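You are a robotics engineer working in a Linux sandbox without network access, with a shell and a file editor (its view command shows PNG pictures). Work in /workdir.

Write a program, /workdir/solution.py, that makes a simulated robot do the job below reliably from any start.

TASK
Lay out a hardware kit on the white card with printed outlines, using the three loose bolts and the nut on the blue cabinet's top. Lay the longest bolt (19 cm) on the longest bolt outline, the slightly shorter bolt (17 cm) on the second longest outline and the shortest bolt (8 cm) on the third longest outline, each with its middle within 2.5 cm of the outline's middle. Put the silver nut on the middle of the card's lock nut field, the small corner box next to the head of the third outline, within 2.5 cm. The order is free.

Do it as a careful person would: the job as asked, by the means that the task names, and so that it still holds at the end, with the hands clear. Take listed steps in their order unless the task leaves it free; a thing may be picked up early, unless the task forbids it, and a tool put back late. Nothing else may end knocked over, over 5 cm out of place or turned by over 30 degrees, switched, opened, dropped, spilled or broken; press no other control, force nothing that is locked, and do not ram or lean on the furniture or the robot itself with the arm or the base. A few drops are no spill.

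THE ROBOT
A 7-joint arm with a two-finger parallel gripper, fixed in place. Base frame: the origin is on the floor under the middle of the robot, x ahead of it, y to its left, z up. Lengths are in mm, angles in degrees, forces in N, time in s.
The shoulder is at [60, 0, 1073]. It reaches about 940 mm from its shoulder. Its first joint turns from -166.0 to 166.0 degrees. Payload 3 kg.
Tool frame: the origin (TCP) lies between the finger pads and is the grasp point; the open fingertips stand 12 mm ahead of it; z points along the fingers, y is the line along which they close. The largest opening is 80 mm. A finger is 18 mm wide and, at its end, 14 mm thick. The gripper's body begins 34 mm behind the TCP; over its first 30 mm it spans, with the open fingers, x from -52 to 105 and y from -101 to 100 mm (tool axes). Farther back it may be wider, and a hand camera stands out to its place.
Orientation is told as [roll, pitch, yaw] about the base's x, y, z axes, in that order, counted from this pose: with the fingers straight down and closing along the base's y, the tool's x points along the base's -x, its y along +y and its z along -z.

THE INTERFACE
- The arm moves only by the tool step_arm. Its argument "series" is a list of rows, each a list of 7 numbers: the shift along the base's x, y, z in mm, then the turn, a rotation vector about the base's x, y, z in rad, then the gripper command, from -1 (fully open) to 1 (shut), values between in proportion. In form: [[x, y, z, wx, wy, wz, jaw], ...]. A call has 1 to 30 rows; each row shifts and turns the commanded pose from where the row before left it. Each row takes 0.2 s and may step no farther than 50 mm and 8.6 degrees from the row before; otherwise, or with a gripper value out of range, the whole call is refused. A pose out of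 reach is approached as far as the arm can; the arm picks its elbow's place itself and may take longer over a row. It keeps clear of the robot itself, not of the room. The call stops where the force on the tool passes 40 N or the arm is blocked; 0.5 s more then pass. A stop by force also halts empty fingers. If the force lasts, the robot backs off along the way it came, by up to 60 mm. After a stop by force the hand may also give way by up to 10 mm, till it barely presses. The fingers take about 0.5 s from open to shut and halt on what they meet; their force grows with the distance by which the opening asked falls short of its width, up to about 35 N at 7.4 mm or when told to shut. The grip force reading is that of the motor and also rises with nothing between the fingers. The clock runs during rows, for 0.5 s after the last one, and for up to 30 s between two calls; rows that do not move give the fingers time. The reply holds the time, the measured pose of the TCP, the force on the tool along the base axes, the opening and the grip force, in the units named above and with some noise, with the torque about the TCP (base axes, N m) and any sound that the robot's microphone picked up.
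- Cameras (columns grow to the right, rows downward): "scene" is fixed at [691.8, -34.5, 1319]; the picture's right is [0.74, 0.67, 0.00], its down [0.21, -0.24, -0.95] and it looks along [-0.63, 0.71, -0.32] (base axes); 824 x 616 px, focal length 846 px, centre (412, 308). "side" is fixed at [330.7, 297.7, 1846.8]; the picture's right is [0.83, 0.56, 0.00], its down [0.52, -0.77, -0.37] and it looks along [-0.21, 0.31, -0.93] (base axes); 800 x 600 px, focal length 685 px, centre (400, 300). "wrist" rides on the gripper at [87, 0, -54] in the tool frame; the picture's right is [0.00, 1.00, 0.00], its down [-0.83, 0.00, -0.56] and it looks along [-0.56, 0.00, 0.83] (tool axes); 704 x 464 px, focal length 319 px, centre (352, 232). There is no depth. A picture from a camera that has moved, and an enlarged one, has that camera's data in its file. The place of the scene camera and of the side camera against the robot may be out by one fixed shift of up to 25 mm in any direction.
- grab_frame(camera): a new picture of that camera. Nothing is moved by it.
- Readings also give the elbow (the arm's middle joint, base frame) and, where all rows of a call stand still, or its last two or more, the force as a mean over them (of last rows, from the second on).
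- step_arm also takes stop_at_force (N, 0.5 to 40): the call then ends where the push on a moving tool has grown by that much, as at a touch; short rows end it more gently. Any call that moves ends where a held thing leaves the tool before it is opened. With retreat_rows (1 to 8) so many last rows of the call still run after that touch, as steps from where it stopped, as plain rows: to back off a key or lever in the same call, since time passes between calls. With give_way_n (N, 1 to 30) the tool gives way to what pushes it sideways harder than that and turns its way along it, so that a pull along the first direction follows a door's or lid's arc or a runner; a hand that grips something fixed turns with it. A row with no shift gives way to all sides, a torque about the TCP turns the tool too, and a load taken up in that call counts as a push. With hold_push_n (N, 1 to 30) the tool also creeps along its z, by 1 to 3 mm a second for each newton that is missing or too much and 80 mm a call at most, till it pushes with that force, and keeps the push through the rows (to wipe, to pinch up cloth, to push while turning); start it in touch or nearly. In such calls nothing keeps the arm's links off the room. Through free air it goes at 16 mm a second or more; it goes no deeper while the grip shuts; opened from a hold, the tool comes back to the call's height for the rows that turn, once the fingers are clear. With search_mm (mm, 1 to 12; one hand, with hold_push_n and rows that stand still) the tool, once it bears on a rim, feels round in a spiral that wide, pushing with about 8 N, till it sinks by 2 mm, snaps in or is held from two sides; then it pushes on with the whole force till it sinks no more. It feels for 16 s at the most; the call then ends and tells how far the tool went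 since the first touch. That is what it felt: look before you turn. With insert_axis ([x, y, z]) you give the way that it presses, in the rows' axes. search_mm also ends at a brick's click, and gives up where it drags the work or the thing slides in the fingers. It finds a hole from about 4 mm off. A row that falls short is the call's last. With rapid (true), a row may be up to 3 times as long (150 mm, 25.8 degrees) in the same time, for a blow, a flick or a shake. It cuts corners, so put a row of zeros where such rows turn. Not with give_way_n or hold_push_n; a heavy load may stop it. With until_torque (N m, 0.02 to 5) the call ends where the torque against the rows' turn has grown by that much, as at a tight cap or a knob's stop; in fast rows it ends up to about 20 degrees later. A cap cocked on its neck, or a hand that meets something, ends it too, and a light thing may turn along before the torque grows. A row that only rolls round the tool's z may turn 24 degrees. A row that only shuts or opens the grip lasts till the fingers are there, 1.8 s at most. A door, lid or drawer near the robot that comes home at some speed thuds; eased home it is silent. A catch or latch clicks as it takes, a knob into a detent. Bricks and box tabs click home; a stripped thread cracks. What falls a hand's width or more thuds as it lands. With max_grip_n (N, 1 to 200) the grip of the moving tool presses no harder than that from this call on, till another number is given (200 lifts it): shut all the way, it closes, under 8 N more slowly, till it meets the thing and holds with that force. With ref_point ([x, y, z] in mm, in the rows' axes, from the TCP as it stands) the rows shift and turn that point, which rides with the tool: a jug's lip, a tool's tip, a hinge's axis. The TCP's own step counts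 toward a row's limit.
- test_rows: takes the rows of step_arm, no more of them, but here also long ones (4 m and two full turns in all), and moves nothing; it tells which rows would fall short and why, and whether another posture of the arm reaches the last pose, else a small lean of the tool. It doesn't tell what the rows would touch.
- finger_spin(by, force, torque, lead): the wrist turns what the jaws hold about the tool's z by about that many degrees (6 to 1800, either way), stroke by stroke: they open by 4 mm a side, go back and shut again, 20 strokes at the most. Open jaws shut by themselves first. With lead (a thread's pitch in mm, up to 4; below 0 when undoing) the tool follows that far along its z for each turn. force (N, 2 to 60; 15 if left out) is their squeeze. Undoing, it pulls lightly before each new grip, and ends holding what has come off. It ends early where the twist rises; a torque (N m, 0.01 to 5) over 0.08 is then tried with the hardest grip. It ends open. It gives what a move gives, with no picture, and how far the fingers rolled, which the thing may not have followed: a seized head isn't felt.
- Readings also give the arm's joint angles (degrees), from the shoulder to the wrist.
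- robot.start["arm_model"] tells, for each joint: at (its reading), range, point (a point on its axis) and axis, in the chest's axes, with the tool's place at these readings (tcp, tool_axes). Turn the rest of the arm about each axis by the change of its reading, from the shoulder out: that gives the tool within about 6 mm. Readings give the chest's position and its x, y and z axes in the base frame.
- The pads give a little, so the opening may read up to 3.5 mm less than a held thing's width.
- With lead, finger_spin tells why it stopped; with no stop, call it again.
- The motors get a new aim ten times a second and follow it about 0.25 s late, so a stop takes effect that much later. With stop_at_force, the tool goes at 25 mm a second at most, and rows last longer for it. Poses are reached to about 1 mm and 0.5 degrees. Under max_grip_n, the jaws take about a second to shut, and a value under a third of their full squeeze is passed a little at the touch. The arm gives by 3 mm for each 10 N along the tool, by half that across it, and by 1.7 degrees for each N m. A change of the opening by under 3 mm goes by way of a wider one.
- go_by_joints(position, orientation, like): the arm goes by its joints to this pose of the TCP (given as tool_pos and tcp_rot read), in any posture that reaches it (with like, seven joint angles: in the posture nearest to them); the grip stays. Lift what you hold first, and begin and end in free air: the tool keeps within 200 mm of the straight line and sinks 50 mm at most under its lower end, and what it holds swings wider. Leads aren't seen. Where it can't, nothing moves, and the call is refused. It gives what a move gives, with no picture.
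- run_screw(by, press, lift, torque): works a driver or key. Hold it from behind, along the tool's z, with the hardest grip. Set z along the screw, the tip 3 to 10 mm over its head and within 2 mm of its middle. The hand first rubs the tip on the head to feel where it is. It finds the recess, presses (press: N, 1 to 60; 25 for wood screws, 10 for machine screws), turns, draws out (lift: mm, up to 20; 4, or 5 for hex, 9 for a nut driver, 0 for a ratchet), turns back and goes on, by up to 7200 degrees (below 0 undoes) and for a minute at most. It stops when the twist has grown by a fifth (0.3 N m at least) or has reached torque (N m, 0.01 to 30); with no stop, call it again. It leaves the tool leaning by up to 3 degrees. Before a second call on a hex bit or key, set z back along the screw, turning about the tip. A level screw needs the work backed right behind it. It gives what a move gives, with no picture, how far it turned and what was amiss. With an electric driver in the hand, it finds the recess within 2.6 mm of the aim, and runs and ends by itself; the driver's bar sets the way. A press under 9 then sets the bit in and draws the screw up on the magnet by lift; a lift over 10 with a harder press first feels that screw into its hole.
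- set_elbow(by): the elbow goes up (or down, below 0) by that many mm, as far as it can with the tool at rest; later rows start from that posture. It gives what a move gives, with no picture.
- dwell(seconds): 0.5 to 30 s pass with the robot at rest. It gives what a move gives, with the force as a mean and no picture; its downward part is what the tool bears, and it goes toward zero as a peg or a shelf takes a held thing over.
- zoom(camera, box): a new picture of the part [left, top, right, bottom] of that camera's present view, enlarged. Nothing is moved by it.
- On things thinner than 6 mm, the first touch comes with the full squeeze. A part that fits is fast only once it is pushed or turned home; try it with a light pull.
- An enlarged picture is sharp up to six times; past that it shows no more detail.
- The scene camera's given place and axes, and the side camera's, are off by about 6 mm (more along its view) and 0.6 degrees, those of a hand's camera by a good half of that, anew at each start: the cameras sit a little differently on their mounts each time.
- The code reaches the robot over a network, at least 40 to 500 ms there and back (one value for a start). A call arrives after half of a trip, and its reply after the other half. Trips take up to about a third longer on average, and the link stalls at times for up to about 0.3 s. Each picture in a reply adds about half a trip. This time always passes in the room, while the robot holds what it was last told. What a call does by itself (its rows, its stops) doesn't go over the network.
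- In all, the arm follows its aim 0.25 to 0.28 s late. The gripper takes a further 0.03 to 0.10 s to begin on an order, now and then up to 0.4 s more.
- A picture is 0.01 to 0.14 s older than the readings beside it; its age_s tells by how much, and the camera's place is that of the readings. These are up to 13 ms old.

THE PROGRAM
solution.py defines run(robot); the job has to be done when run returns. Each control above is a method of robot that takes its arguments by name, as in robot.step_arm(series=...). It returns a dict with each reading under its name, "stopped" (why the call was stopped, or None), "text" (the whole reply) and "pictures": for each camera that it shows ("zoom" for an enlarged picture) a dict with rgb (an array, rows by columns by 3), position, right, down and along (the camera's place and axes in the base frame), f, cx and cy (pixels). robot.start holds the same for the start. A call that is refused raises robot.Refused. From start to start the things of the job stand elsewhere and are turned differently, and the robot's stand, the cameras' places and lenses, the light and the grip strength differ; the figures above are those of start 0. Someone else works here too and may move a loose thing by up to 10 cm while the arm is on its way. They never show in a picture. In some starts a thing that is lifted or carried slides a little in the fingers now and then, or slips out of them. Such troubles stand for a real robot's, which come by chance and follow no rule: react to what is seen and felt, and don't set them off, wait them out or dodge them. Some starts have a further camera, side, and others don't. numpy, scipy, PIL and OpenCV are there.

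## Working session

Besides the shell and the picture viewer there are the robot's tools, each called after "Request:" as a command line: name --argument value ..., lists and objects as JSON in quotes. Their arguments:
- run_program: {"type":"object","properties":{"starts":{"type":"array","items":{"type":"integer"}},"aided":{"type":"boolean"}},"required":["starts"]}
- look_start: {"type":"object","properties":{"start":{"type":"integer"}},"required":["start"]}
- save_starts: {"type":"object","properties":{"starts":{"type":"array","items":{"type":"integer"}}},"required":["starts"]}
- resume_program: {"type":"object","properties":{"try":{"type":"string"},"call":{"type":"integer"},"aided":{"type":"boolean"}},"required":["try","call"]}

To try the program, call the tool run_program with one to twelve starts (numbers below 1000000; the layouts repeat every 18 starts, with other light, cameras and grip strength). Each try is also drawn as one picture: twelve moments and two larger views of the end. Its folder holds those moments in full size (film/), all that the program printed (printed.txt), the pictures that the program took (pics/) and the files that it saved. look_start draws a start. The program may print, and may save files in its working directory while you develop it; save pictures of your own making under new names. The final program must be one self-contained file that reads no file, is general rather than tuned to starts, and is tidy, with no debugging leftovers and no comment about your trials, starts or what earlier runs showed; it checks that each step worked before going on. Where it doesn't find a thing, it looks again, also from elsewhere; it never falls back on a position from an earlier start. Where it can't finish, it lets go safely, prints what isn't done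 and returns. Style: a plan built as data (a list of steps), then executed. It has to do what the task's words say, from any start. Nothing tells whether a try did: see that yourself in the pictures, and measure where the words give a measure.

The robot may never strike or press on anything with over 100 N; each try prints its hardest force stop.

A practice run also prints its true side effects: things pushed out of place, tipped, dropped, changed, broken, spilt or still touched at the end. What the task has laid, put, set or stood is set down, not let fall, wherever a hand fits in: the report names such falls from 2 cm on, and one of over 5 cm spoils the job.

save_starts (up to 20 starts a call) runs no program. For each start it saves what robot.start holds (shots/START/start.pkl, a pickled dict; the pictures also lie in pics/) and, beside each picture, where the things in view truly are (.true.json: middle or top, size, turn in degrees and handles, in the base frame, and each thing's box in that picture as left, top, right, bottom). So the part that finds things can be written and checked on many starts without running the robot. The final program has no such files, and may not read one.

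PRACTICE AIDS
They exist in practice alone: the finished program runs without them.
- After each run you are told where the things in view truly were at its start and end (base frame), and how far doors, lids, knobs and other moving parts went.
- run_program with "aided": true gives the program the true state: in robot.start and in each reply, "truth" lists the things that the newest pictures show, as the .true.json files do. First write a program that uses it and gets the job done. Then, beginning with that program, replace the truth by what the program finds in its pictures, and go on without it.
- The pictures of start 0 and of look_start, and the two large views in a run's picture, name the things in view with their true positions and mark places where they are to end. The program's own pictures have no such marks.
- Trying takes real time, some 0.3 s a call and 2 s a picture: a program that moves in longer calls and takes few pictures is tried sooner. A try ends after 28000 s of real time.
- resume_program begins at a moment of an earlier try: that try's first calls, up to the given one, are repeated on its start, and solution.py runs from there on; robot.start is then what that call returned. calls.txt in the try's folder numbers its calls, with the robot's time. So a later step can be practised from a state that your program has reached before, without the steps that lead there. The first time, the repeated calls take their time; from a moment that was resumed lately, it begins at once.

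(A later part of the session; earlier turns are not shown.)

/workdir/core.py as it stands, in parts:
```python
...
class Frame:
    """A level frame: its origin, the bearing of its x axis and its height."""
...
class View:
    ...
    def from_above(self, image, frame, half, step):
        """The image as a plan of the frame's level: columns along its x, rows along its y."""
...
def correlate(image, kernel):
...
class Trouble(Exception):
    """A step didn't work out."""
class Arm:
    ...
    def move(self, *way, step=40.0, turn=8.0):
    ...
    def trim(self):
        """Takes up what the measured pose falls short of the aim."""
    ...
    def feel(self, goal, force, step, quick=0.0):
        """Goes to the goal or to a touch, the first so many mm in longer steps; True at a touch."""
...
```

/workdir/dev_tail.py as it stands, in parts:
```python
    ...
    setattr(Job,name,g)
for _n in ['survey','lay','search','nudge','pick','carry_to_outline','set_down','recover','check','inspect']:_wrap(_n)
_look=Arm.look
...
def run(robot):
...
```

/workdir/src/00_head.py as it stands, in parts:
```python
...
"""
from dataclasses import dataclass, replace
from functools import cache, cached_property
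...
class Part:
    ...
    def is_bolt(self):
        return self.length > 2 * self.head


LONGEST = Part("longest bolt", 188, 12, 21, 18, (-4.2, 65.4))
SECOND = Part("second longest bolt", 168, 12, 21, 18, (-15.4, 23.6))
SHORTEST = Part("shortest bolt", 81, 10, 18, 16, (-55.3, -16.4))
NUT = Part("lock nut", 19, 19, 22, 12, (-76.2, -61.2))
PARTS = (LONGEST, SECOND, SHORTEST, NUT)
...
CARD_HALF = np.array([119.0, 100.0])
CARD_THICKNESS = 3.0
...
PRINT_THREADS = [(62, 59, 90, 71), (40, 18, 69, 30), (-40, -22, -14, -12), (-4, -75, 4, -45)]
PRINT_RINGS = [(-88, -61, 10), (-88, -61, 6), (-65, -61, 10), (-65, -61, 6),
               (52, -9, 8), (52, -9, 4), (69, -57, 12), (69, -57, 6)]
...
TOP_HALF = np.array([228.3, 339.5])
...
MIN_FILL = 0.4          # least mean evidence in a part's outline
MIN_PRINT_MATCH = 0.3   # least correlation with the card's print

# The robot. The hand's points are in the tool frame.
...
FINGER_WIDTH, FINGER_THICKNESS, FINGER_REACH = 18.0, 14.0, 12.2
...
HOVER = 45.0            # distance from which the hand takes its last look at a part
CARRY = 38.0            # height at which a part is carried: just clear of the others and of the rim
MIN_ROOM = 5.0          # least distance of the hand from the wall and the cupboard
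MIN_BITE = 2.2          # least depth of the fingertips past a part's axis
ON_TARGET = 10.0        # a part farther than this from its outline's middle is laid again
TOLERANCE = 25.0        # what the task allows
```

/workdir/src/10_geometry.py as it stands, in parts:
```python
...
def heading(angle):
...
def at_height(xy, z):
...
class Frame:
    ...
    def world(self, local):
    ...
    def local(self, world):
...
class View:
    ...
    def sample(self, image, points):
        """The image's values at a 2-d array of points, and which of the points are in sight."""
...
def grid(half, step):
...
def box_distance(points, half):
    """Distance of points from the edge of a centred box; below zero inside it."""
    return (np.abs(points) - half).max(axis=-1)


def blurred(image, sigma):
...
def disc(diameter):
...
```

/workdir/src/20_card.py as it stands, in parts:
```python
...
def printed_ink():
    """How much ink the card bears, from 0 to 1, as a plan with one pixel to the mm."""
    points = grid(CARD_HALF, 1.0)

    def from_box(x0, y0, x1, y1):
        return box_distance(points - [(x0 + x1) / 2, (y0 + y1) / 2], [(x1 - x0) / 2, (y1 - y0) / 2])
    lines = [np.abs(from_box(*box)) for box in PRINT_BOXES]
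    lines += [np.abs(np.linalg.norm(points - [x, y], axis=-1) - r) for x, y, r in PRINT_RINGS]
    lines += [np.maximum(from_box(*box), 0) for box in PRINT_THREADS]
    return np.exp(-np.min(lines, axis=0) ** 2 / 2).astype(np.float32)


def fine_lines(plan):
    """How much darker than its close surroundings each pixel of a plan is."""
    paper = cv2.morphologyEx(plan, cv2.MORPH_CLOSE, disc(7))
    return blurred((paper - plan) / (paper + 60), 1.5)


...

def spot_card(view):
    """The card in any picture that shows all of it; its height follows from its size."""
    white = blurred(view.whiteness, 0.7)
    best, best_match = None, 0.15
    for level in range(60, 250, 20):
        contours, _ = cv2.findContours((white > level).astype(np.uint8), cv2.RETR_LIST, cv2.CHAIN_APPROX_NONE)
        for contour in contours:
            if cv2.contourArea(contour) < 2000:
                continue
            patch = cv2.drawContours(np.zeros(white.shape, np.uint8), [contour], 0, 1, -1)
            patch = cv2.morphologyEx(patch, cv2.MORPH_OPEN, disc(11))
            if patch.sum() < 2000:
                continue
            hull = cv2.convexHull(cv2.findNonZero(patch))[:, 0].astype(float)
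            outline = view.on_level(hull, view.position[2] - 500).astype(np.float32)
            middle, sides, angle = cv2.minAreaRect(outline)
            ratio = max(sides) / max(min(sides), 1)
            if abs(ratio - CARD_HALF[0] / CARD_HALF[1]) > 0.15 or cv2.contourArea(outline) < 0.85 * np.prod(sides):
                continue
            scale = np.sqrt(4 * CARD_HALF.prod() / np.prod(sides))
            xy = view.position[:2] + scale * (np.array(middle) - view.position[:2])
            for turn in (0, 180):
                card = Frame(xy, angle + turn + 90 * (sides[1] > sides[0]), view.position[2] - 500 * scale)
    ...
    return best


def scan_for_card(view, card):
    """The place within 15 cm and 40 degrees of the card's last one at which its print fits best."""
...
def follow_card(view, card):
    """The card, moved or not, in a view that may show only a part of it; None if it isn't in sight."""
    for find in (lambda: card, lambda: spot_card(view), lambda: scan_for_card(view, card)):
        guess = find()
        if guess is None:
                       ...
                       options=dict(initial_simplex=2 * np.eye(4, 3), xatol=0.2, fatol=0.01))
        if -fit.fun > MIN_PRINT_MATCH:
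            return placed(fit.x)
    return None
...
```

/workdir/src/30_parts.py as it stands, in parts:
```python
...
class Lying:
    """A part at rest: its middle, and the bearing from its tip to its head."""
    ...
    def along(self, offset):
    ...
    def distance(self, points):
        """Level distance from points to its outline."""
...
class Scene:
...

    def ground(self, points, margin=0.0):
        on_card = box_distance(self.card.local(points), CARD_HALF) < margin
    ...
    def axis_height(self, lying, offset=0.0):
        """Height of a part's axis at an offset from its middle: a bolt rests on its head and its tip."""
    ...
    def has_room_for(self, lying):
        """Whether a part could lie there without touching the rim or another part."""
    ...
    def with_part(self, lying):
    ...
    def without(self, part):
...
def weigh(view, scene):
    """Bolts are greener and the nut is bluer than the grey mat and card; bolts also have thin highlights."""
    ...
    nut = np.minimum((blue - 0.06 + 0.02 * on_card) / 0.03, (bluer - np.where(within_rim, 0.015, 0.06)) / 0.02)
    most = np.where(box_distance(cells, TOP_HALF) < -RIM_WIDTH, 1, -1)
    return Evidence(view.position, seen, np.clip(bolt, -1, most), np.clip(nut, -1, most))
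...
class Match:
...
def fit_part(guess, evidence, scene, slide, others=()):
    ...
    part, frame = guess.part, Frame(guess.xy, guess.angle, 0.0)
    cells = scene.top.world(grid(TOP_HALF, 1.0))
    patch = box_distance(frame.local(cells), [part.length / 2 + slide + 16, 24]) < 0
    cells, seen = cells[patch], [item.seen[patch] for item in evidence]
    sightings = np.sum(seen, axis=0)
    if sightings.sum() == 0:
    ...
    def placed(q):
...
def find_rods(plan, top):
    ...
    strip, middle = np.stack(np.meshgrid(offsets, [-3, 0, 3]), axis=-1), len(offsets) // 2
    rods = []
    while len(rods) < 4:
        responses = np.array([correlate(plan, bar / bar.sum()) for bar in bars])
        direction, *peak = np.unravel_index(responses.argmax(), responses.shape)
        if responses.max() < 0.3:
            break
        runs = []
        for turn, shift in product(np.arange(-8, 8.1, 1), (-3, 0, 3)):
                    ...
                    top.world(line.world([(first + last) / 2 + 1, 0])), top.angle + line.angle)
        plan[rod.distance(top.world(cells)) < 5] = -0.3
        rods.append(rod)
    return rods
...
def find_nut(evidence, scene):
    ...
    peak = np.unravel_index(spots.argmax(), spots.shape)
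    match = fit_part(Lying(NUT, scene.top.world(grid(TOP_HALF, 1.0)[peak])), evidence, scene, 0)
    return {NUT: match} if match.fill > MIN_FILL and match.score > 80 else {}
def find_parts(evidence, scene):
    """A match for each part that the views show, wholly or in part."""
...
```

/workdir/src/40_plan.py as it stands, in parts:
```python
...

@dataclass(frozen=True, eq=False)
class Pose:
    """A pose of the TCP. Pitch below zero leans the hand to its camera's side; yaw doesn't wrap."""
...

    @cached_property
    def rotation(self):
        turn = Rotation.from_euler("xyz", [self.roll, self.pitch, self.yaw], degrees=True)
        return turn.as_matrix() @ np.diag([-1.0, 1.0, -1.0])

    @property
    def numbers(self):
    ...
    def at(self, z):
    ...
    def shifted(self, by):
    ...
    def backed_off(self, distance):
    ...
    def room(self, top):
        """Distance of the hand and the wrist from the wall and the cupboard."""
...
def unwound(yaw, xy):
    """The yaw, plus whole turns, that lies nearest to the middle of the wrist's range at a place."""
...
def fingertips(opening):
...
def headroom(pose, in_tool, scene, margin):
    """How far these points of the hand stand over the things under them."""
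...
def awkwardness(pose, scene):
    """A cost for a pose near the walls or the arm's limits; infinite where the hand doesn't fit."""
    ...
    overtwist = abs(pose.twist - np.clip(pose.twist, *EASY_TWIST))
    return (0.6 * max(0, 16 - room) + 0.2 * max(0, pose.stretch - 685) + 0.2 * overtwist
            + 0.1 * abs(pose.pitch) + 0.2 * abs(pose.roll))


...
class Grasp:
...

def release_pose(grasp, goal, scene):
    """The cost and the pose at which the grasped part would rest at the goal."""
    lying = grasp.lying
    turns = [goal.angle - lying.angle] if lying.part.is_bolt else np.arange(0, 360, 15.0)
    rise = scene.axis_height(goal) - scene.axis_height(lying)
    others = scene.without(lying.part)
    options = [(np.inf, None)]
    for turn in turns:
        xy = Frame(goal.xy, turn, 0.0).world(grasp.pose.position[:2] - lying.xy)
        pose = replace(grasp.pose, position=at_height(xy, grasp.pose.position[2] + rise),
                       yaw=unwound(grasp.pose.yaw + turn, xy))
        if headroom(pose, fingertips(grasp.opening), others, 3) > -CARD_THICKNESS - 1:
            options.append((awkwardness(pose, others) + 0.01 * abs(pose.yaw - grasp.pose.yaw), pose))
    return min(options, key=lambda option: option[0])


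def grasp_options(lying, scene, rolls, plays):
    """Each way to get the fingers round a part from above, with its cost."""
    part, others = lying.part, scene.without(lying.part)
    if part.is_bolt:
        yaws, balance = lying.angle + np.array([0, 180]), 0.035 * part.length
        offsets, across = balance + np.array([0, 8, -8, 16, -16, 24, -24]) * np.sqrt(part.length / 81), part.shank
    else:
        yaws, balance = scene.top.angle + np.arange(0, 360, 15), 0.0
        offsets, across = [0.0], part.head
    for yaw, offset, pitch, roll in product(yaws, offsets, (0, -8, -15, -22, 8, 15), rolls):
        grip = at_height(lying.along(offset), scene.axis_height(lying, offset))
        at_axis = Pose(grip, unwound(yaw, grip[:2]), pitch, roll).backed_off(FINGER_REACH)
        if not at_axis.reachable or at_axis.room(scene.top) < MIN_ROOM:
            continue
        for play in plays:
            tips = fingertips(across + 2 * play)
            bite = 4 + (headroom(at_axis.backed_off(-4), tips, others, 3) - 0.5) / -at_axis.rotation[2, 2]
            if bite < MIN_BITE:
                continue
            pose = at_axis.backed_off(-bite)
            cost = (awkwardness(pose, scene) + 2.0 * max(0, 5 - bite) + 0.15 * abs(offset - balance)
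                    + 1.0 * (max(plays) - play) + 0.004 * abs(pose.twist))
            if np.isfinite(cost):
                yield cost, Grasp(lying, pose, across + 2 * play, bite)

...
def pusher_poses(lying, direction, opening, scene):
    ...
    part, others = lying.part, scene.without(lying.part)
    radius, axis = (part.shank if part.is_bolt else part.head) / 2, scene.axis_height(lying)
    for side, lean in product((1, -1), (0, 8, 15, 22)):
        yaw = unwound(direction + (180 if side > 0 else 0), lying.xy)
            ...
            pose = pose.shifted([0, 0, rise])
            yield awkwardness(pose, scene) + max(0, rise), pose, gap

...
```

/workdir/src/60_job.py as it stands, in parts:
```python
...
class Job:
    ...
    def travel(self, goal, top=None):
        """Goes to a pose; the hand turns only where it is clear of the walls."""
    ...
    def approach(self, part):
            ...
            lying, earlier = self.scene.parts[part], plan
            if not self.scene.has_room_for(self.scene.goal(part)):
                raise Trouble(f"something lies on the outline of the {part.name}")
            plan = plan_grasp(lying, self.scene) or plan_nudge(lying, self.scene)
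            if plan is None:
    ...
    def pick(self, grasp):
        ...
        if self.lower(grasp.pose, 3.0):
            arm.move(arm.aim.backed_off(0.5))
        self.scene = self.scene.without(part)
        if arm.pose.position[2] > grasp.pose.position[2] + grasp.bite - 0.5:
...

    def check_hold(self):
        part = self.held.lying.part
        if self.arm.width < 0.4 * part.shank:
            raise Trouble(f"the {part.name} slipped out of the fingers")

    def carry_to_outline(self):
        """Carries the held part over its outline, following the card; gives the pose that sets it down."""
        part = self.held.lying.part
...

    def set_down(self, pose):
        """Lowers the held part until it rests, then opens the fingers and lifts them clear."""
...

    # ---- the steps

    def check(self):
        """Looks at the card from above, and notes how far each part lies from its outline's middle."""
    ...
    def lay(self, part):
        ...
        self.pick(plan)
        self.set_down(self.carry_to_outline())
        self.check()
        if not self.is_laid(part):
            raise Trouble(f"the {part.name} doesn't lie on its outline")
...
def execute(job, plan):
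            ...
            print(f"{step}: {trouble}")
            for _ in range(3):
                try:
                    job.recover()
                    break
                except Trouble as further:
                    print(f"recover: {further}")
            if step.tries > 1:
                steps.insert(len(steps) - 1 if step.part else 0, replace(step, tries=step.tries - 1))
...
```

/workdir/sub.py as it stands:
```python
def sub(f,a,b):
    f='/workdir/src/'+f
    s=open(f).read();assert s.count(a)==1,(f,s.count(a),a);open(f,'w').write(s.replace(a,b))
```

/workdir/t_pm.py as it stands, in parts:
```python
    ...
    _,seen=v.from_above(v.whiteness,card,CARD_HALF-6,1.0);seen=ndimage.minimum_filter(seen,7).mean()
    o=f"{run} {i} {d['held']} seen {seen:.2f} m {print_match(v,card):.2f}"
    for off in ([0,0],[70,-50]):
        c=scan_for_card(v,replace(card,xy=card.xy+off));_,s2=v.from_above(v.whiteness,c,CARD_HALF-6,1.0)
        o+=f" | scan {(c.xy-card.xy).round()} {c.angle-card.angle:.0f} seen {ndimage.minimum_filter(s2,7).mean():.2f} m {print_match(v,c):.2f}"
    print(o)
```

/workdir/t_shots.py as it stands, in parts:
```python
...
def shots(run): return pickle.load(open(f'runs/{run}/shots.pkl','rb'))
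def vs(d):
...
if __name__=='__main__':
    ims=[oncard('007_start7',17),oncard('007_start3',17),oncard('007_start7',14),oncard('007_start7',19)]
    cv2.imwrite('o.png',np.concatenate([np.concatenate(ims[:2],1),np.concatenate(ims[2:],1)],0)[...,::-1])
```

View /workdir/o.png

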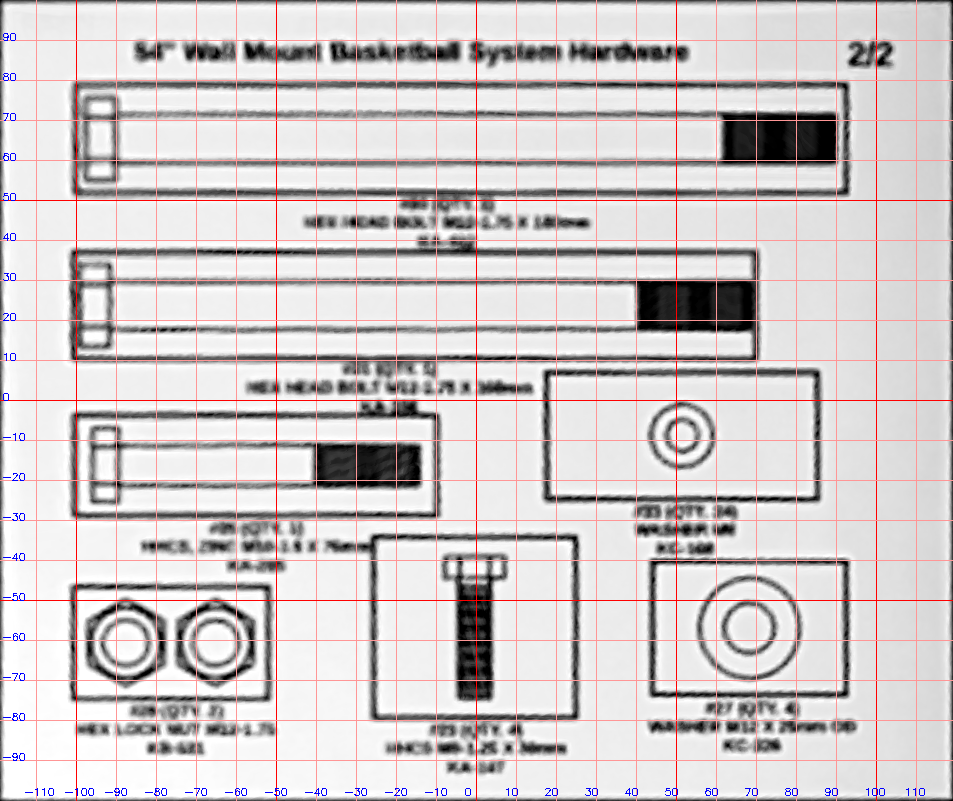

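```bash
cd /workdir && python3 - <<'E'
from sub import sub
sub('00_head.py','''PRINT_RINGS =''','''PRINT_TEXTS = [(-85, 53, 87), (93, 104, 86.5), (-19, 5, 49), (-43, 29, 44.5), (-15, 0, 39.5),
               (-33, -10, 7.5), (-57, 14, 3), (-29, -14, -2), (-67, -43, -32), (-84, -26, -36.5),
               (-62, -48, -41.5), (40, 66, -28), (40, 65, -32.5), (45, 60, -37), (-87, -63, -78),
               (-99, -50, -82.5), (-82, -68, -87), (-12, 12, -82.5), (-23, 23, -87), (-7, 7, -92),
               (57, 81, -77), (43, 95, -81.5), (62, 76, -86)]
PRINT_RINGS =''')
sub('20_card.py','''    return np.exp(-np.min(lines, axis=0) ** 2 / 2).astype(np.float32)
''','''    lines += [np.maximum(from_box(x0, y, x1, y), 0) for x0, x1, y in PRINT_TEXTS]
    return np.exp(-np.min(lines, axis=0) ** 2 / 2).astype(np.float32)
''')
sub('20_card.py','''    return blurred((paper - plan) / (paper + 60), 1.5)
''','''    return np.sqrt(blurred((paper - plan) / (paper + 60), 1.5) + 0.01) - 0.1
''')
sub('20_card.py','''def spot_card(view):''','''def edge_match(view, card):
    """Share of the card's edge in sight at which the picture is much whiter inside than outside."""
    round_it = heading(np.arange(0, 360, 3)).T
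    round_it /= np.abs(round_it).max(axis=1, keepdims=True)
    points = card.world(round_it[:, None] * (CARD_HALF + [[-4], [4]]))
    values, seen = view.sample(view.whiteness, at_height(points, card.z))
    inside, outside = values[seen.all(axis=1)].T
    return (inside > 1.3 * outside).sum() / max(len(inside), 20)


def spot_card(view):''')
sub('30_parts.py','''    cells = scene.top.world(grid(TOP_HALF, 1.0))
    patch = box_distance(frame.local(cells), [part.length / 2 + slide + 16, 24]) < 0
    cells, seen = cells[patch], [item.seen[patch] for item in evidence]
''','''    size = TOP_HALF.astype(int)
    cells = scene.top.local(frame.world(grid([part.length / 2 + slide + 16, 24], 0.7))).reshape(-1, 2)
    cells = np.unique(np.round(cells) @ [1, 1j]).view(float).reshape(-1, 2)
    cells = cells[box_distance(cells, size) <= 0]
    patch = tuple((cells + size).astype(int).T[::-1])
    cells, seen = scene.top.world(cells), [item.seen[patch] for item in evidence]
''')
sub('30_parts.py','''    most = np.where(''','''    bolt, nut = (np.where(on_card, cv2.morphologyEx(plan, cv2.MORPH_CLOSE, disc(9)), plan) for plan in (bolt, nut))
    most = np.where(''')
sub('10_geometry.py','''    return (np.abs(points) - half).max(axis=-1)
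''','''    beyond = np.abs(points) - half
    return np.maximum(beyond[..., 0], beyond[..., 1])
''')
E
./build.sh dev_tail.py
sed -i 's/m {print_match(v,card):.2f}"/m {print_match(v,card):.2f} e {edge_match(v,card):.2f}"/; s/m {print_match(v,c):.2f}"/m {print_match(v,c):.2f} e {edge_match(v,c):.2f}"/' t_pm.py; python3 t_pm.py 007_start3 007_start7 | cut -c10-; python3 - <<'E'
from t_shots import *
import cProfile,pstats
v,sc=vs(shots('007_start7')[21])
def f():
    follow_card(v,sc.card);e=[weigh(v,sc)];r=find_parts(e,sc);print(rep(r,{t['name']:t for t in shots('007_start7')[21]['truth']}))
cProfile.run('f()','p.out');pstats.Stats('p.out').sort_stats('cumtime').print_stats(14)
E
```

```text
3 5 None seen 0.00 m 0.00 e 0.00 | scan [121. 155.] 10 seen 0.22 m 0.15 e 0.00 | scan [ 74. 142.] -40 seen 0.22 m 0.09 e 0.00
3 6 longest bolt seen 0.45 m 0.81 e 0.95 | scan [0. 0.] 0 seen 0.45 m 0.81 e 0.95 | scan [0. 0.] 0 seen 0.45 m 0.81 e 0.95
3 7 None seen 1.00 m 0.80 e 1.00 | scan [0. 2.] 0 seen 1.00 m 0.80 e 1.00 | scan [0. 2.] 0 seen 1.00 m 0.80 e 1.00
3 8 None seen 0.21 m 0.70 e 1.00 | scan [  60. -145.] -26 seen 0.77 m 0.17 e 0.03 | scan [  63. -143.] -24 seen 0.76 m 0.18 e 0.03
3 9 second longest bolt seen 0.45 m 0.71 e 1.00 | scan [0. 2.] 0 seen 0.45 m 0.71 e 1.00 | scan [0. 2.] 0 seen 0.45 m 0.71 e 1.00
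3 10 None seen 1.00 m 0.81 e 1.00 | scan [0. 0.] 0 seen 1.00 m 0.81 e 1.00 | scan [0. 0.] 0 seen 1.00 m 0.81 e 1.00
3 11 None seen 0.15 m 0.00 e 1.00 | scan [70. 38.] 0 seen 0.43 m 0.23 e 0.02 | scan [70. 38.] 0 seen 0.43 m 0.23 e 0.02
3 12 shortest bolt seen 0.39 m 0.80 e 1.00 | scan [0. 2.] 0 seen 0.40 m 0.78 e 1.00 | scan [0. 2.] 0 seen 0.40 m 0.78 e 1.00
3 13 None seen 1.00 m 0.78 e 1.00 | scan [0. 2.] 0 seen 1.00 m 0.78 e 1.00 | scan [0. 2.] 0 seen 1.00 m 0.78 e 1.00
3 14 None seen 0.13 m 0.00 e 1.00 | scan [  76. -104.] -12 seen 0.66 m 0.22 e 0.17 | scan [  77. -104.] -10 seen 0.67 m 0.21 e 0.17
3 15 lock nut seen 0.45 m 0.80 e 1.00 | scan [0. 0.] 0 seen 0.45 m 0.80 e 1.00 | scan [0. 0.] 0 seen 0.45 m 0.80 e 1.00
3 16 None seen 1.00 m 0.80 e 1.00 | scan [0. 2.] 0 seen 1.00 m 0.80 e 1.00 | scan [0. 2.] 0 seen 1.00 m 0.80 e 1.00
3 17 None seen 1.00 m 0.81 e 1.00 | scan [0. 0.] 0 seen 1.00 m 0.81 e 1.00 | scan [0. 0.] 0 seen 1.00 m 0.81 e 1.00
7 5 None seen 0.00 m 0.00 e 0.00 | scan [-144.  -51.] -40 seen 0.00 m 0.00 e 0.00 | scan [ 70. -50.] 0 seen 0.00 m 0.00 e 0.00
7 6 None seen 0.47 m 0.89 e 1.00 | scan [-1.  1.] 0 seen 0.48 m 0.89 e 1.00 | scan [-1.  1.] 0 seen 0.47 m 0.90 e 1.00
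7 7 None seen 0.00 m 0.00 e 0.00 | scan [-172.  103.] -30 seen 0.27 m 0.08 e 0.00 | scan [-65.  89.] -40 seen 0.10 m 0.00 e 0.00
7 8 longest bolt seen 0.43 m 0.80 e 1.00 | scan [0. 0.] 0 seen 0.43 m 0.80 e 1.00 | scan [-1.  1.] 0 seen 0.43 m 0.81 e 1.00
7 9 None seen 1.00 m 0.65 e 1.00 | scan [0. 0.] 0 seen 1.00 m 0.65 e 1.00 | scan [-1.  1.] 0 seen 1.00 m 0.65 e 1.00
7 10 None seen 0.00 m 0.00 e 0.15 | scan [187. -94.] -26 seen 0.33 m 0.12 e 0.02 | scan [212. -86.] -40 seen 0.45 m 0.08 e 0.02
7 11 second longest bolt seen 0.45 m 0.78 e 1.00 | scan [0. 0.] 0 seen 0.45 m 0.78 e 1.00 | scan [-1.  1.] 0 seen 0.45 m 0.77 e 1.00
7 12 None seen 1.00 m 0.67 e 1.00 | scan [0. 0.] 0 seen 1.00 m 0.67 e 1.00 | scan [-1.  1.] 0 seen 1.00 m 0.68 e 1.00
7 13 None seen 0.03 m 0.00 e 1.00 | scan [-152.   79.] -20 seen 0.69 m 0.15 e 0.04 | scan [-53.  85.] 32 seen 0.39 m 0.14 e 0.07
7 14 shortest bolt seen 0.39 m 0.69 e 1.00 | scan [0. 0.] 0 seen 0.39 m 0.69 e 1.00 | scan [-1.  1.] 0 seen 0.39 m 0.68 e 1.00
7 15 None seen 1.00 m 0.68 e 1.00 | scan [0. 0.] 0 seen 1.00 m 0.68 e 1.00 | scan [-1.  1.] 0 seen 1.00 m 0.69 e 1.00
7 16 None seen 0.08 m 0.00 e 1.00 | scan [81. 17.] -40 seen 0.41 m 0.15 e 0.00 | scan [84. 15.] -40 seen 0.41 m 0.15 e 0.00
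7 17 None seen 1.00 m 0.73 e 1.00 | scan [0. 0.] 0 seen 1.00 m 0.73 e 1.00 | scan [-1.  1.] 0 seen 1.00 m 0.75 e 1.00
7 18 None seen 0.07 m 0.00 e 1.00 | scan [85. 15.] -40 seen 0.40 m 0.17 e 0.00 | scan [84. 15.] -40 seen 0.40 m 0.17 e 0.00
7 19 lock nut seen 0.48 m 0.53 e 1.00 | scan [0. 0.] 0 seen 0.48 m 0.53 e 1.00 | scan [-1.  1.] 0 seen 0.49 m 0.55 e 0.98
7 20 None seen 1.00 m 0.67 e 1.00 | scan [-1.  1.] 0 seen 1.00 m 0.67 e 1.00 | scan [-1.  1.] 0 seen 1.00 m 0.68 e 1.00
7 21 None seen 1.00 m 0.64 e 1.00 | scan [0. 0.] 0 seen 1.00 m 0.64 e 1.00 | scan [-1.  1.] 0 seen 1.00 m 0.65 e 1.00
 | 0.4,-0.1 -0.8 f0.84 s1.00 SURE457 | 0.2,0.3 -0.9 f0.91 s1.00 SURE457 | -0.2,-0.1 -1.4 f0.86 s1.00 SURE852 | -0.7,0.2 0.0 f0.84 s1.00 SURE999
Mon Dec 21 19:50:16 2026    p.out

         92944 function calls (92908 primitive calls) in 3.478 seconds

   Ordered by: cumulative time
   List reduced from 251 to 14 due to restriction <14>

   ncalls  tottime  percall  cumtime  percall filename:lineno(function)
        1    0.000    0.000    3.486    3.486 {built-in method builtins.exec}
        1    0.006    0.006    3.486    3.486 <string>:1(<module>)
        1    0.000    0.000    3.480    3.480 <stdin>:4(f)
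        1    0.000    0.000    2.961    2.961 /workdir/core.py:657(find_parts)
        1    0.001    0.001    2.910    2.910 /workdir/core.py:628(find_bolts)
        1    0.018    0.018    1.704    1.704 /workdir/core.py:600(find_rods)
      181    0.003    0.000    1.576    0.009 /workdir/core.py:200(correlate)
      181    1.540    0.009    1.540    0.009 {filter2D}
       19    0.049    0.003    1.234    0.065 /workdir/core.py:554(fit_part)
    53/17    0.000    0.000    1.203    0.071 {built-in method builtins.max}
       27    0.000    0.000    1.203    0.045 /workdir/core.py:636(<genexpr>)
```

```bash
cd /workdir && python3 - <<'E'
from sub import sub
sub('00_head.py','''        return self.length > 2 * self.head
''','''        return self.length > 2 * self.head

    @property
    def across(self):
        """Its greatest width where the fingers take it."""
        return self.shank if self.is_bolt else self.head
''')
sub('00_head.py','''MIN_PRINT_MATCH = 0.3   # least correlation with the card's print
''','''MIN_PRINT_MATCH = 0.33  # least correlation with the card's print
MIN_EDGE_MATCH = 0.55   # least share of the card's edge that has to show
''')
sub('00_head.py','''ON_TARGET = 10.0 ''','''LETTING_GO = 8.0        # how much wider than a part the fingers open to let it go
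ON_TARGET = 8.0  ''')
sub('20_card.py','''        if -fit.fun > MIN_PRINT_MATCH:
''','''        if -fit.fun > MIN_PRINT_MATCH and edge_match(view, placed(fit.x)) > MIN_EDGE_MATCH:
''')
sub('20_card.py','''    for find in (lambda: card, lambda: spot_card(view), lambda: scan_for_card(view, card)):
''','''    if view.from_above(view.whiteness, card, CARD_HALF, 5.0)[1].mean() < 0.25:
        return None
    for find in (lambda: card, lambda: spot_card(view), lambda: scan_for_card(view, card)):
''')
sub('30_parts.py','''    size = TOP_HALF.astype(int)
    cells = scene.top.local(frame.world(grid([part.length / 2 + slide + 16, 24], 0.7))).reshape(-1, 2)
    cells = np.unique(np.round(cells) @ [1, 1j]).view(float).reshape(-1, 2)
    cells = cells[box_distance(cells, size) <= 0]
    patch = tuple((cells + size).astype(int).T[::-1])
    cells, seen = scene.top.world(cells), [item.seen[patch] for item in evidence]
''','''    patch = box_distance(frame.local(scene.cells), [part.length / 2 + slide + 16, 24]) < 0
    cells, seen = scene.cells[patch], [item.seen[patch] for item in evidence]
''')
sub('30_parts.py','''    def ground(self, points, margin=0.0):''','''    @cached_property
    def cells(self):
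        """Where the pixels of a plan of the top lie."""
        return self.top.world(grid(TOP_HALF, 1.0))

    def ground(self, points, margin=0.0):''')
sub('30_parts.py','scene.top.world(grid(TOP_HALF, 1.0)[peak])','scene.cells[peak]')
sub('30_parts.py','''    rods = []
    while len(rods) < 4:
        responses = np.array([correlate(plan, bar / bar.sum()) for bar in bars])
        direction, *peak = np.unravel_index(responses.argmax(), responses.shape)
        if responses.max() < 0.3:
            break
''','''    responses = np.array([correlate(plan, bar / bar.sum()) for bar in bars])
    rods = []
    while len(rods) < 4 and responses.max() > 0.3:
        direction, *peak = np.unravel_index(responses.argmax(), responses.shape)
''')
sub('30_parts.py','''        plan[rod.distance(top.world(cells)) < 5] = -0.3
''','''        taken = rod.distance(top.world(cells)) < 5
        taken[tuple(peak)] = True
        plan[taken], responses[:, taken] = -0.3, 0
''')
s=open('src/40_plan.py').read()
a=s.index('def release_pose');b=s.index('@dataclass(frozen=True, eq=False)\nclass Nudge')
s=s[:a]+'''def release_pose(grasp, goal, scene):
    """The cost and the pose at which the grasped part would rest at the goal."""
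    lying, part = grasp.lying, grasp.lying.part
    turns = [goal.angle - lying.angle] if part.is_bolt else np.arange(0, 360, 15.0)
    rise = scene.axis_height(goal) - scene.axis_height(lying)
    others = scene.without(part)
    options = [(np.inf, None)]
    for turn in turns:
        xy = Frame(goal.xy, turn, 0.0).world(grasp.pose.position[:2] - lying.xy)
        pose = replace(grasp.pose, position=at_height(xy, grasp.pose.position[2] + rise),
                       yaw=unwound(grasp.pose.yaw + turn, xy))
        if headroom(pose, fingertips(part.across + LETTING_GO), others, 1.5) > -CARD_THICKNESS - 2:
            options.append((awkwardness(pose, others) + 0.01 * abs(pose.yaw - grasp.pose.yaw), pose))
    return min(options, key=lambda option: option[0])


def grip_poses(lying, scene, rolls):
    """Each pose with the fingertips at a part's axis, with a cost for its lean and its lack of balance."""
    part = lying.part
    if part.is_bolt:
        yaws, balance = lying.angle + np.array([0, 180]), 0.035 * part.length
        offsets = np.array([0, 8, -8, 16, -16, 24, -24]) * np.sqrt(part.length / SHORTEST.length)
    else:
        yaws, balance, offsets = scene.top.angle + np.arange(0, 360, 15), 0.0, [0.0]
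    for offset in offsets:
        grip = at_height(lying.along(balance + offset), scene.axis_height(lying, balance + offset))
        for yaw, pitch, roll in product(yaws, (0, -8, -15, -22, 8, 15), rolls):
            pose = Pose(grip, unwound(yaw, grip[:2]), pitch, roll)
            yield 0.15 * abs(offset) + 0.2 * abs(pitch) + 0.4 * abs(roll) + 0.004 * abs(pose.twist), pose


def plan_grasp(lying, scene, rolls=(0, 3, -3, 6, -6, 9, -9), plays=(7.0, 4.5)):
    """The best grasp with which the part can also be laid on its outline; None if there is none."""
    part, others, bare = lying.part, scene.without(lying.part), replace(scene, parts={})
    best, best_cost = None, np.inf
    for least_cost, pose in sorted(grip_poses(lying, scene, rolls), key=lambda option: option[0]):
        if least_cost > best_cost:
            break
        at_axis = pose.backed_off(FINGER_REACH)
        if not at_axis.reachable or at_axis.room(scene.top) < MIN_ROOM:
            continue
        for play in plays:
            opening = part.across + 2 * play
            gap = headroom(at_axis.backed_off(-4), fingertips(opening), others, 3)
            bite = 4 + (gap - 0.5) / -at_axis.rotation[2, 2]
            grasp = Grasp(lying, at_axis.backed_off(-bite), opening, bite)
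            cost = least_cost + 2 * max(0, 5 - bite) + max(plays) - play
            if bite > MIN_BITE and cost < best_cost:
                cost += awkwardness(grasp.pose, scene) + release_pose(grasp, scene.goal(part), bare)[0]
                if cost < best_cost:
                    best, best_cost = grasp, cost
    return best


'''+s[b:]
open('src/40_plan.py','w').write(s)
sub('40_plan.py','''    return (0.6 * max(0, 16 - room) + 0.2 * max(0, pose.stretch - 685) + 0.2 * overtwist
            + 0.1 * abs(pose.pitch) + 0.2 * abs(pose.roll))
''','''    return 0.6 * max(0, 16 - room) + 0.2 * max(0, pose.stretch - 685) + 0.2 * overtwist
''')
sub('40_plan.py','''    radius, axis = (part.shank if part.is_bolt else part.head) / 2, scene.axis_height(lying)
''','''    radius, axis = part.across / 2, scene.axis_height(lying)
''')
sub('40_plan.py','awkwardness(pose, scene) + max(0, rise), pose, gap','awkwardness(pose, scene) + 0.1 * lean + max(0, rise), pose, gap')

sub('60_job.py','''            if not self.scene.has_room_for(self.scene.goal(part)):
                raise Trouble(f"something lies on the outline of the {part.name}")
''','''            on_card = self.scene.ground(lying.xy) > self.scene.top.z
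            if not on_card and not self.scene.has_room_for(self.scene.goal(part)):
                raise Trouble(f"something lies on the outline of the {part.name}")
''')
sub('60_job.py','''            arm.move(arm.aim.backed_off(0.5))
''','''            arm.move(arm.aim.backed_off(0.8))
''')
s=open('src/60_job.py').read()
a=s.index('    def check_hold');b=s.index('    def carry_to_outline')
s=s[:a]+'''    def check_hold(self):
        part = self.held.lying.part
        if self.arm.width < 0.4 * part.shank:
            self.held = None
            raise Trouble(f"the {part.name} slipped out of the fingers")

'''+s[b:]
a=s.index('    def set_down');b=s.index('    # ---- the steps')
s=s[:a]+'''    def carry_aside(self):
        """Carries the held part over the nearest free place on the mat; gives the pose that sets it down."""
        arm, grasp, scene = self.arm, self.held, self.scene
        part, angle = grasp.lying.part, grasp.lying.angle + arm.aim.yaw - grasp.pose.yaw
        arm.move(arm.aim.at(grasp.pose.position[2] + CARRY), step=10.0)
        places = scene.top.world(grid(TOP_HALF - 60, 20.0)).reshape(-1, 2)
        for xy in sorted(places, key=lambda xy: np.linalg.norm(xy - arm.aim.position[:2])):
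            goal = Lying(part, xy, angle)
            ground = scene.ground(goal.along(np.linspace(-0.5, 0.5, 9) * part.length), 30)
            if ground.max() == scene.top.z and scene.has_room_for(goal):
                cost, pose = release_pose(grasp, goal, scene)
                if cost < 5:
                    self.travel(pose.shifted([0, 0, CARRY]))
                    self.scene = scene.with_part(goal)
                    return pose
        raise Trouble(f"there is no free place for the {part.name}")

    def set_down(self, pose):
        """Lowers the held part until it rests; False if it does so well above the pose."""
        arm = self.arm
        arm.move(pose.shifted([0, 0, 24]), step=10.0)
        arm.trim()
        below = pose.shifted([0, 0, -CARD_THICKNESS - 3])
        arm.feel(below, 4.0, 1.0, quick=14.0)
        self.check_hold()
        if arm.pose.position[2] > pose.position[2] + 2.5:
            arm.feel(below, 14.0, 1.0)      # a bolt that has tipped in the fingers comes level
            self.check_hold()
        return arm.pose.position[2] < pose.position[2] + 7

    def let_go(self):
        """Opens the fingers just clear of the ground, so that they don't drag the card, and lifts them."""
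        arm, part = self.arm, self.held.lying.part
        arm.move(arm.aim.shifted([0, 0, 1.0]))
        arm.grip(part.across + LETTING_GO)
        self.held = None
        arm.move(arm.aim.backed_off(HOVER), step=15.0)

    def recover(self):
        """Gets the hand empty and clear after trouble, and looks at the card afresh."""
        arm = self.arm
        if self.held:
            with suppress(Trouble):
                self.set_down(self.carry_aside())
        with suppress(Trouble):
            if self.held:
                arm.feel(arm.aim.at(self.scene.top.z + FINGER_REACH), 3.0, 1.0)
                self.let_go()
            elif self.scene and arm.aim.position[2] < self.scene.top.z + FINGER_REACH + CARRY - 5:
                arm.move(arm.aim.backed_off(HOVER), step=15.0)
            if self.scene:
                self.check()

'''+s[b:]
s=s.replace('''        self.set_down(self.carry_to_outline())
        self.check()
''','''        if not self.set_down(self.carry_to_outline()):
            raise Trouble(f"something is under the {part.name}")
        self.let_go()
        self.check()
''')
s=s.replace('''            for _ in range(3):
                try:
                    job.recover()
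                    break
                except Trouble as further:
                    print(f"recover: {further}")
''','''            job.recover()
''')
open('src/60_job.py','w').write(s)
sub('00_head.py','from dataclasses','from contextlib import suppress\nfrom dataclasses')
E
sed -i "s/'set_down','recover'/'set_down','carry_aside','let_go','recover'/" dev_tail.py
./build.sh dev_tail.py; python3 t_plan.py; python3 t_parts.py | cut -c1-200
```

```text
 0 | NUDGE y90 p-15 z982.3 d29 rm46 | y180>90 p0 r-3 o26 b4.8 rm79 | y90>-90 p0 r0 o24 b6.1 rm51 | y0>0 p-8 r0 o36 b4.3 rm13 2s
 1 | y0>-90 p0 r-3 o26 b5.5 rm116 | y0>-90 p0 r0 o26 b7.1 rm142 | NUDGE y-0 p-15 z978.6 d24 rm37 | y-0>-0 p0 r0 o36 b5.5 rm88 1s
 2 | y-0>-90 p0 r0 o26 b7.1 rm71 | y0>-90 p0 r0 o26 b7.1 rm44 | y90>-90 p0 r0 o24 b6.1 rm88 | y0>0 p0 r0 o36 b5.5 rm86 0s
 3 | y0>-90 p0 r0 o26 b7.1 rm66 | y-0>-90 p0 r0 o26 b7.1 rm180 | y90>-90 p0 r0 o24 b6.1 rm64 | y-15>-15 p0 r0 o36 b5.5 rm105 0s
 4 | y-0>-90 p-15 r0 o26 b4.9 rm73 | y0>-90 p0 r3 o26 b5.5 rm300 | y90>-90 p0 r-3 o24 b4.8 rm6 | y0>0 p-22 r0 o36 b2.3 rm18 2s
 5 | y180>90 p0 r0 o26 b7.1 rm158 | y180>90 p0 r0 o26 b7.1 rm50 | y-90>90 p0 r-3 o24 b3.7 rm92 | y0>0 p0 r0 o36 b5.5 rm40 1s
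 6 | y0>-90 p0 r0 o26 b7.1 rm47 | y0>-90 p0 r0 o26 b7.1 rm109 | y-90>90 p0 r-3 o24 b4.0 rm58 | y0>0 p0 r0 o36 b5.5 rm76 1s
 7 | NUDGE y90 p0 z982.7 d32 rm22 | y0>-90 p0 r0 o26 b7.1 rm48 | y90>-90 p0 r0 o24 b6.1 rm220 | y15>15 p0 r0 o36 b5.5 rm61 1s
 8 | y-0>-90 p0 r-3 o26 b5.2 rm170 | y0>-90 p0 r0 o26 b7.1 rm273 | y90>-90 p0 r0 o24 b6.1 rm60 | y-0>-0 p0 r0 o36 b5.5 rm21 0s
 9 | y-0>-90 p0 r0 o26 b7.1 rm197 | y0>-90 p0 r0 o26 b7.1 rm82 | y90>-90 p0 r3 o24 b3.7 rm60 | y0>-0 p-15 r0 o36 b3.3 rm18 1s
10 | y-0>-90 p0 r0 o26 b7.1 rm75 | y180>90 p0 r0 o26 b7.1 rm50 | y90>-90 p0 r0 o24 b6.1 rm120 | y0>0 p0 r0 o36 b5.5 rm85 0s
11 | y-0>-90 p0 r0 o26 b7.1 rm151 | y-0>-90 p0 r0 o26 b7.1 rm75 | NUDGE y-0 p-22 z979.2 d25 rm46 | y0>0 p0 r0 o36 b5.5 rm22 0s
12 | y-0>-90 p0 r0 o26 b7.1 rm99 | y0>-90 p0 r0 o26 b7.1 rm224 | NUDGE y-0 p-8 z977.8 d23 rm31 | y-0>0 p-22 r0 o36 b2.3 rm17 1s
13 | y0>-90 p0 r0 o26 b7.1 rm121 | y0>-90 p0 r0 o26 b7.1 rm217 | y90>-90 p0 r0 o24 b6.1 rm100 | y0>0 p0 r0 o36 b5.5 rm84 0s
14 | y-0>-90 p0 r0 o26 b7.1 rm147 | y-0>-90 p0 r3 o26 b5.2 rm152 | y-90>90 p0 r-3 o24 b4.1 rm48 | y0>0 p0 r0 o36 b5.5 rm33 1s
15 | y180>90 p0 r0 o26 b7.1 rm80 | y180>90 p0 r0 o26 b7.1 rm244 | y-90>90 p0 r-3 o24 b4.1 rm49 | y15>15 p0 r0 o36 b5.5 rm67 1s
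16 | y-0>-90 p0 r0 o26 b7.1 rm130 | y0>-90 p0 r0 o26 b7.1 rm160 | y90>-90 p0 r0 o24 b6.1 rm73 | y15>15 p0 r0 o36 b5.5 rm94 0s
17 | y180>90 p0 r0 o26 b7.1 rm135 | y180>90 p0 r0 o26 b7.1 rm113 | y90>-90 p0 r0 o24 b6.1 rm17 | y0>0 p0 r0 o36 b5.5 rm101 1s
[-1.09  1.2   5.91 -0.04 -0.09 -0.16] Frame(xy=array([283.43690394, 495.77018521]), angle=np.float64(314.998040094483), z=np.float64(962.990515252009)) 0.14748707029526997
0 all 375  | 2.5,-0.2 -0.2 f0.96 s0.74 240 | 0.7,0.3 -0.0 f0.97 s1.00 SURE240 | 0.6,-0.1 1.2 f0.93 s1.00 SURE999 | -0.5,-2.0 0.0 f0.91 s1.00 SURE999 1.2 4.8
       | 2.3,1.3 1.0 f0.90 s0.34 54 | 1.1,0.1 -0.4 f0.97 s1.00 SURE244 | 0.3,-1.0 0.4 f0.97 s0.50 54 | -1.5,-2.1 0.0 f0.91 s1.00 SURE999
       | 2.5,0.8 0.1 f0.97 s0.73 5 | 1.5,-0.3 0.0 f0.98 s0.94 5 | -0.7,-0.5 1.9 f0.99 s1.00 SURE999 |   --  
       | 14.8,-1.9 -5.4 f0.85 s0.08 242 | 1.4,0.9 -0.3 f0.97 s1.00 SURE242 | 1.9,0.1 1.5 f0.89 s1.00 SURE999 | -0.5,-3.0 0.0 f0.97 s1.00 SURE999
       | 4.0,-451.2 -0.0 f0.99 s0.79 0 | 25.6,401.7 91.1 f0.88 s0.55 0 |   --   |   --  
       |   --   | -0.3,0.5 -0.1 f0.98 s0.76 0 |   --   | -0.1,-1.6 0.0 f0.90 s1.00 SURE999
[ 1.96 -2.41 -4.15  0.18  0.39 -0.32] Frame(xy=array([682.40300221, 149.93403458]), angle=np.float64(270.0275671485001), z=np.float64(962.9554934745803)) 0.18409817962025699
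12 all 336  | 0.9,-0.4 -0.3 f0.96 s1.00 SURE525 | 0.2,-0.5 0.2 f0.98 s1.00 SURE525 | -0.2,0.5 1.8 f0.98 s1.00 SURE999 | -1.0,1.4 -0.0 f0.95 s1.00 SURE999 1.2 4.7
       | 1.5,-0.9 -0.0 f0.99 s0.91 217 | -0.3,-0.6 0.2 f0.99 s0.99 SURE217 | -0.8,0.1 2.9 f1.00 s1.00 SURE562 | -2.6,2.7 -0.0 f0.99 s1.00 SURE999
       | 1.4,-0.5 -0.2 f0.97 s1.00 SURE198 |   --   |   --   | 0.3,4.0 -0.0 f0.90 s0.61 999
       | 0.9,0.0 -0.7 f0.96 s1.00 SURE525 | 0.3,-0.3 0.2 f0.98 s1.00 SURE525 | 0.1,-2.4 6.9 f0.95 s0.93 999 | -1.8,-0.1 -0.0 f0.96 s1.00 SURE999
       | -0.9,-0.6 -0.0 f0.98 s0.82 44 | 1.2,0.8 -0.6 f0.97 s0.62 44 | -1.4,1.4 0.0 f0.97 s0.78 463 | 0.9,2.6 -0.0 f0.85 s0.71 999
       |   --   |   --   | 0.4,0.5 0.5 f0.96 s1.00 SURE999 |   --  
[ 1.89 -1.16  2.15 -0.09 -0.23 -0.25] Frame(xy=array([351.00749046, 455.21577138]), angle=np.float64(314.9685586436214), z=np.float64(964.0086027735265)) 0.15516127061047058
7 all 400  | 1.0,-0.2 -0.4 f0.91 s1.00 SURE250 | 2.3,-0.1 0.6 f0.91 s1.00 SURE250 | 0.6,-0.2 0.4 f0.91 s1.00 SURE914 | -0.6,-0.5 -0.0 f0.94 s1.00 SURE999 1.3 4.4
       | 0.9,-0.2 -0.8 f0.90 s1.00 SURE228 | 3.8,-0.2 -0.0 f0.99 s0.76 228 | 1.0,-0.4 0.5 f0.91 s1.00 SURE914 | -1.3,-2.0 -0.0 f0.91 s1.00 SURE999
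       | 0.8,-0.2 -0.3 f0.92 s1.00 SURE175 | -0.1,1.9 -178.9 f0.90 s0.37 175 | -0.3,-0.4 0.7 f0.97 s1.00 SURE399 | -0.5,1.6 -0.0 f0.75 s0.37 999
       |   --   | 3.2,-0.0 0.4 f0.91 s1.00 38 | 1.0,-0.1 0.5 f0.89 s1.00 SURE915 | -1.4,-1.2 -0.0 f0.99 s1.00 SURE999
       | 214.8,-599.8 -0.1 f0.98 s0.65 1 | -220.0,434.4 90.2 f0.87 s0.41 1 | -397.8,-180.1 -89.6 f0.82 s1.00 SURE115 | 0.0,-0.5 -0.0 f0.92 s0.55 999
       |   --   |   --   | 2.9,0.0 -0.2 f0.93 s0.53 8 | 0.2,-1.4 -0.0 f0.95 s1.00 SURE999
0  | 6.3,0.1 -0.1 f0.98 s0.78 0 |   --   | -2.0,-4.6 6.6 f0.97 s1.00 SURE999 |   --  
3  | 38.8,15.8 -179.7 f0.81 s0.45 100 | -8.9,-9.6 1.4 f0.99 s1.00 SURE100 | 6.4,4.4 2.0 f0.99 s1.00 SURE675 | 7.3,0.3 -0.0 f0.92 s1.00 SURE999
4  |   --   | 242.3,459.3 -0.5 f0.96 s0.82 1 |   --   |   --  
5  | 2.6,0.0 -0.6 f0.93 s0.90 22 |   --   |   --   |   --  
6  | 4.2,1.9 -0.1 f0.96 s0.96 SURE208 | 2.6,-2.3 0.1 f0.79 s0.85 208 | -1.8,-1.1 2.2 f0.99 s1.00 SURE733 | 1.4,3.3 -0.0 f0.94 s1.00 SURE999
9  |   --   | -181.8,345.0 -1.6 f0.97 s0.98 1 |   --   |   --  
10  |   --   |   --   |   --   |   --  
11  | 86.6,-421.0 2.6 f0.90 s0.25 0 | -79.2,422.9 -0.5 f0.90 s0.46 0 |   --   | 1.3,0.4 -0.0 f0.86 s0.74 999
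12  | -168.2,-499.4 -4.4 f0.83 s0.12 0 | 92.6,499.1 -1.3 f0.97 s0.41 0 |   --   |   --  
13  | 3.4,0.9 0.1 f0.92 s0.84 4 | 64.8,503.9 96.4 f0.64 s1.00 4 |   --   |   --  
17  | 146.1,-376.4 1.1 f0.90 s0.65 0 | 1.2,-2.9 0.2 f0.91 s0.67 0 | -1.4,-1.0 3.0 f0.98 s1.00 SURE591 | 1.8,-3.3 0.0 f0.95 s1.00 SURE999
```

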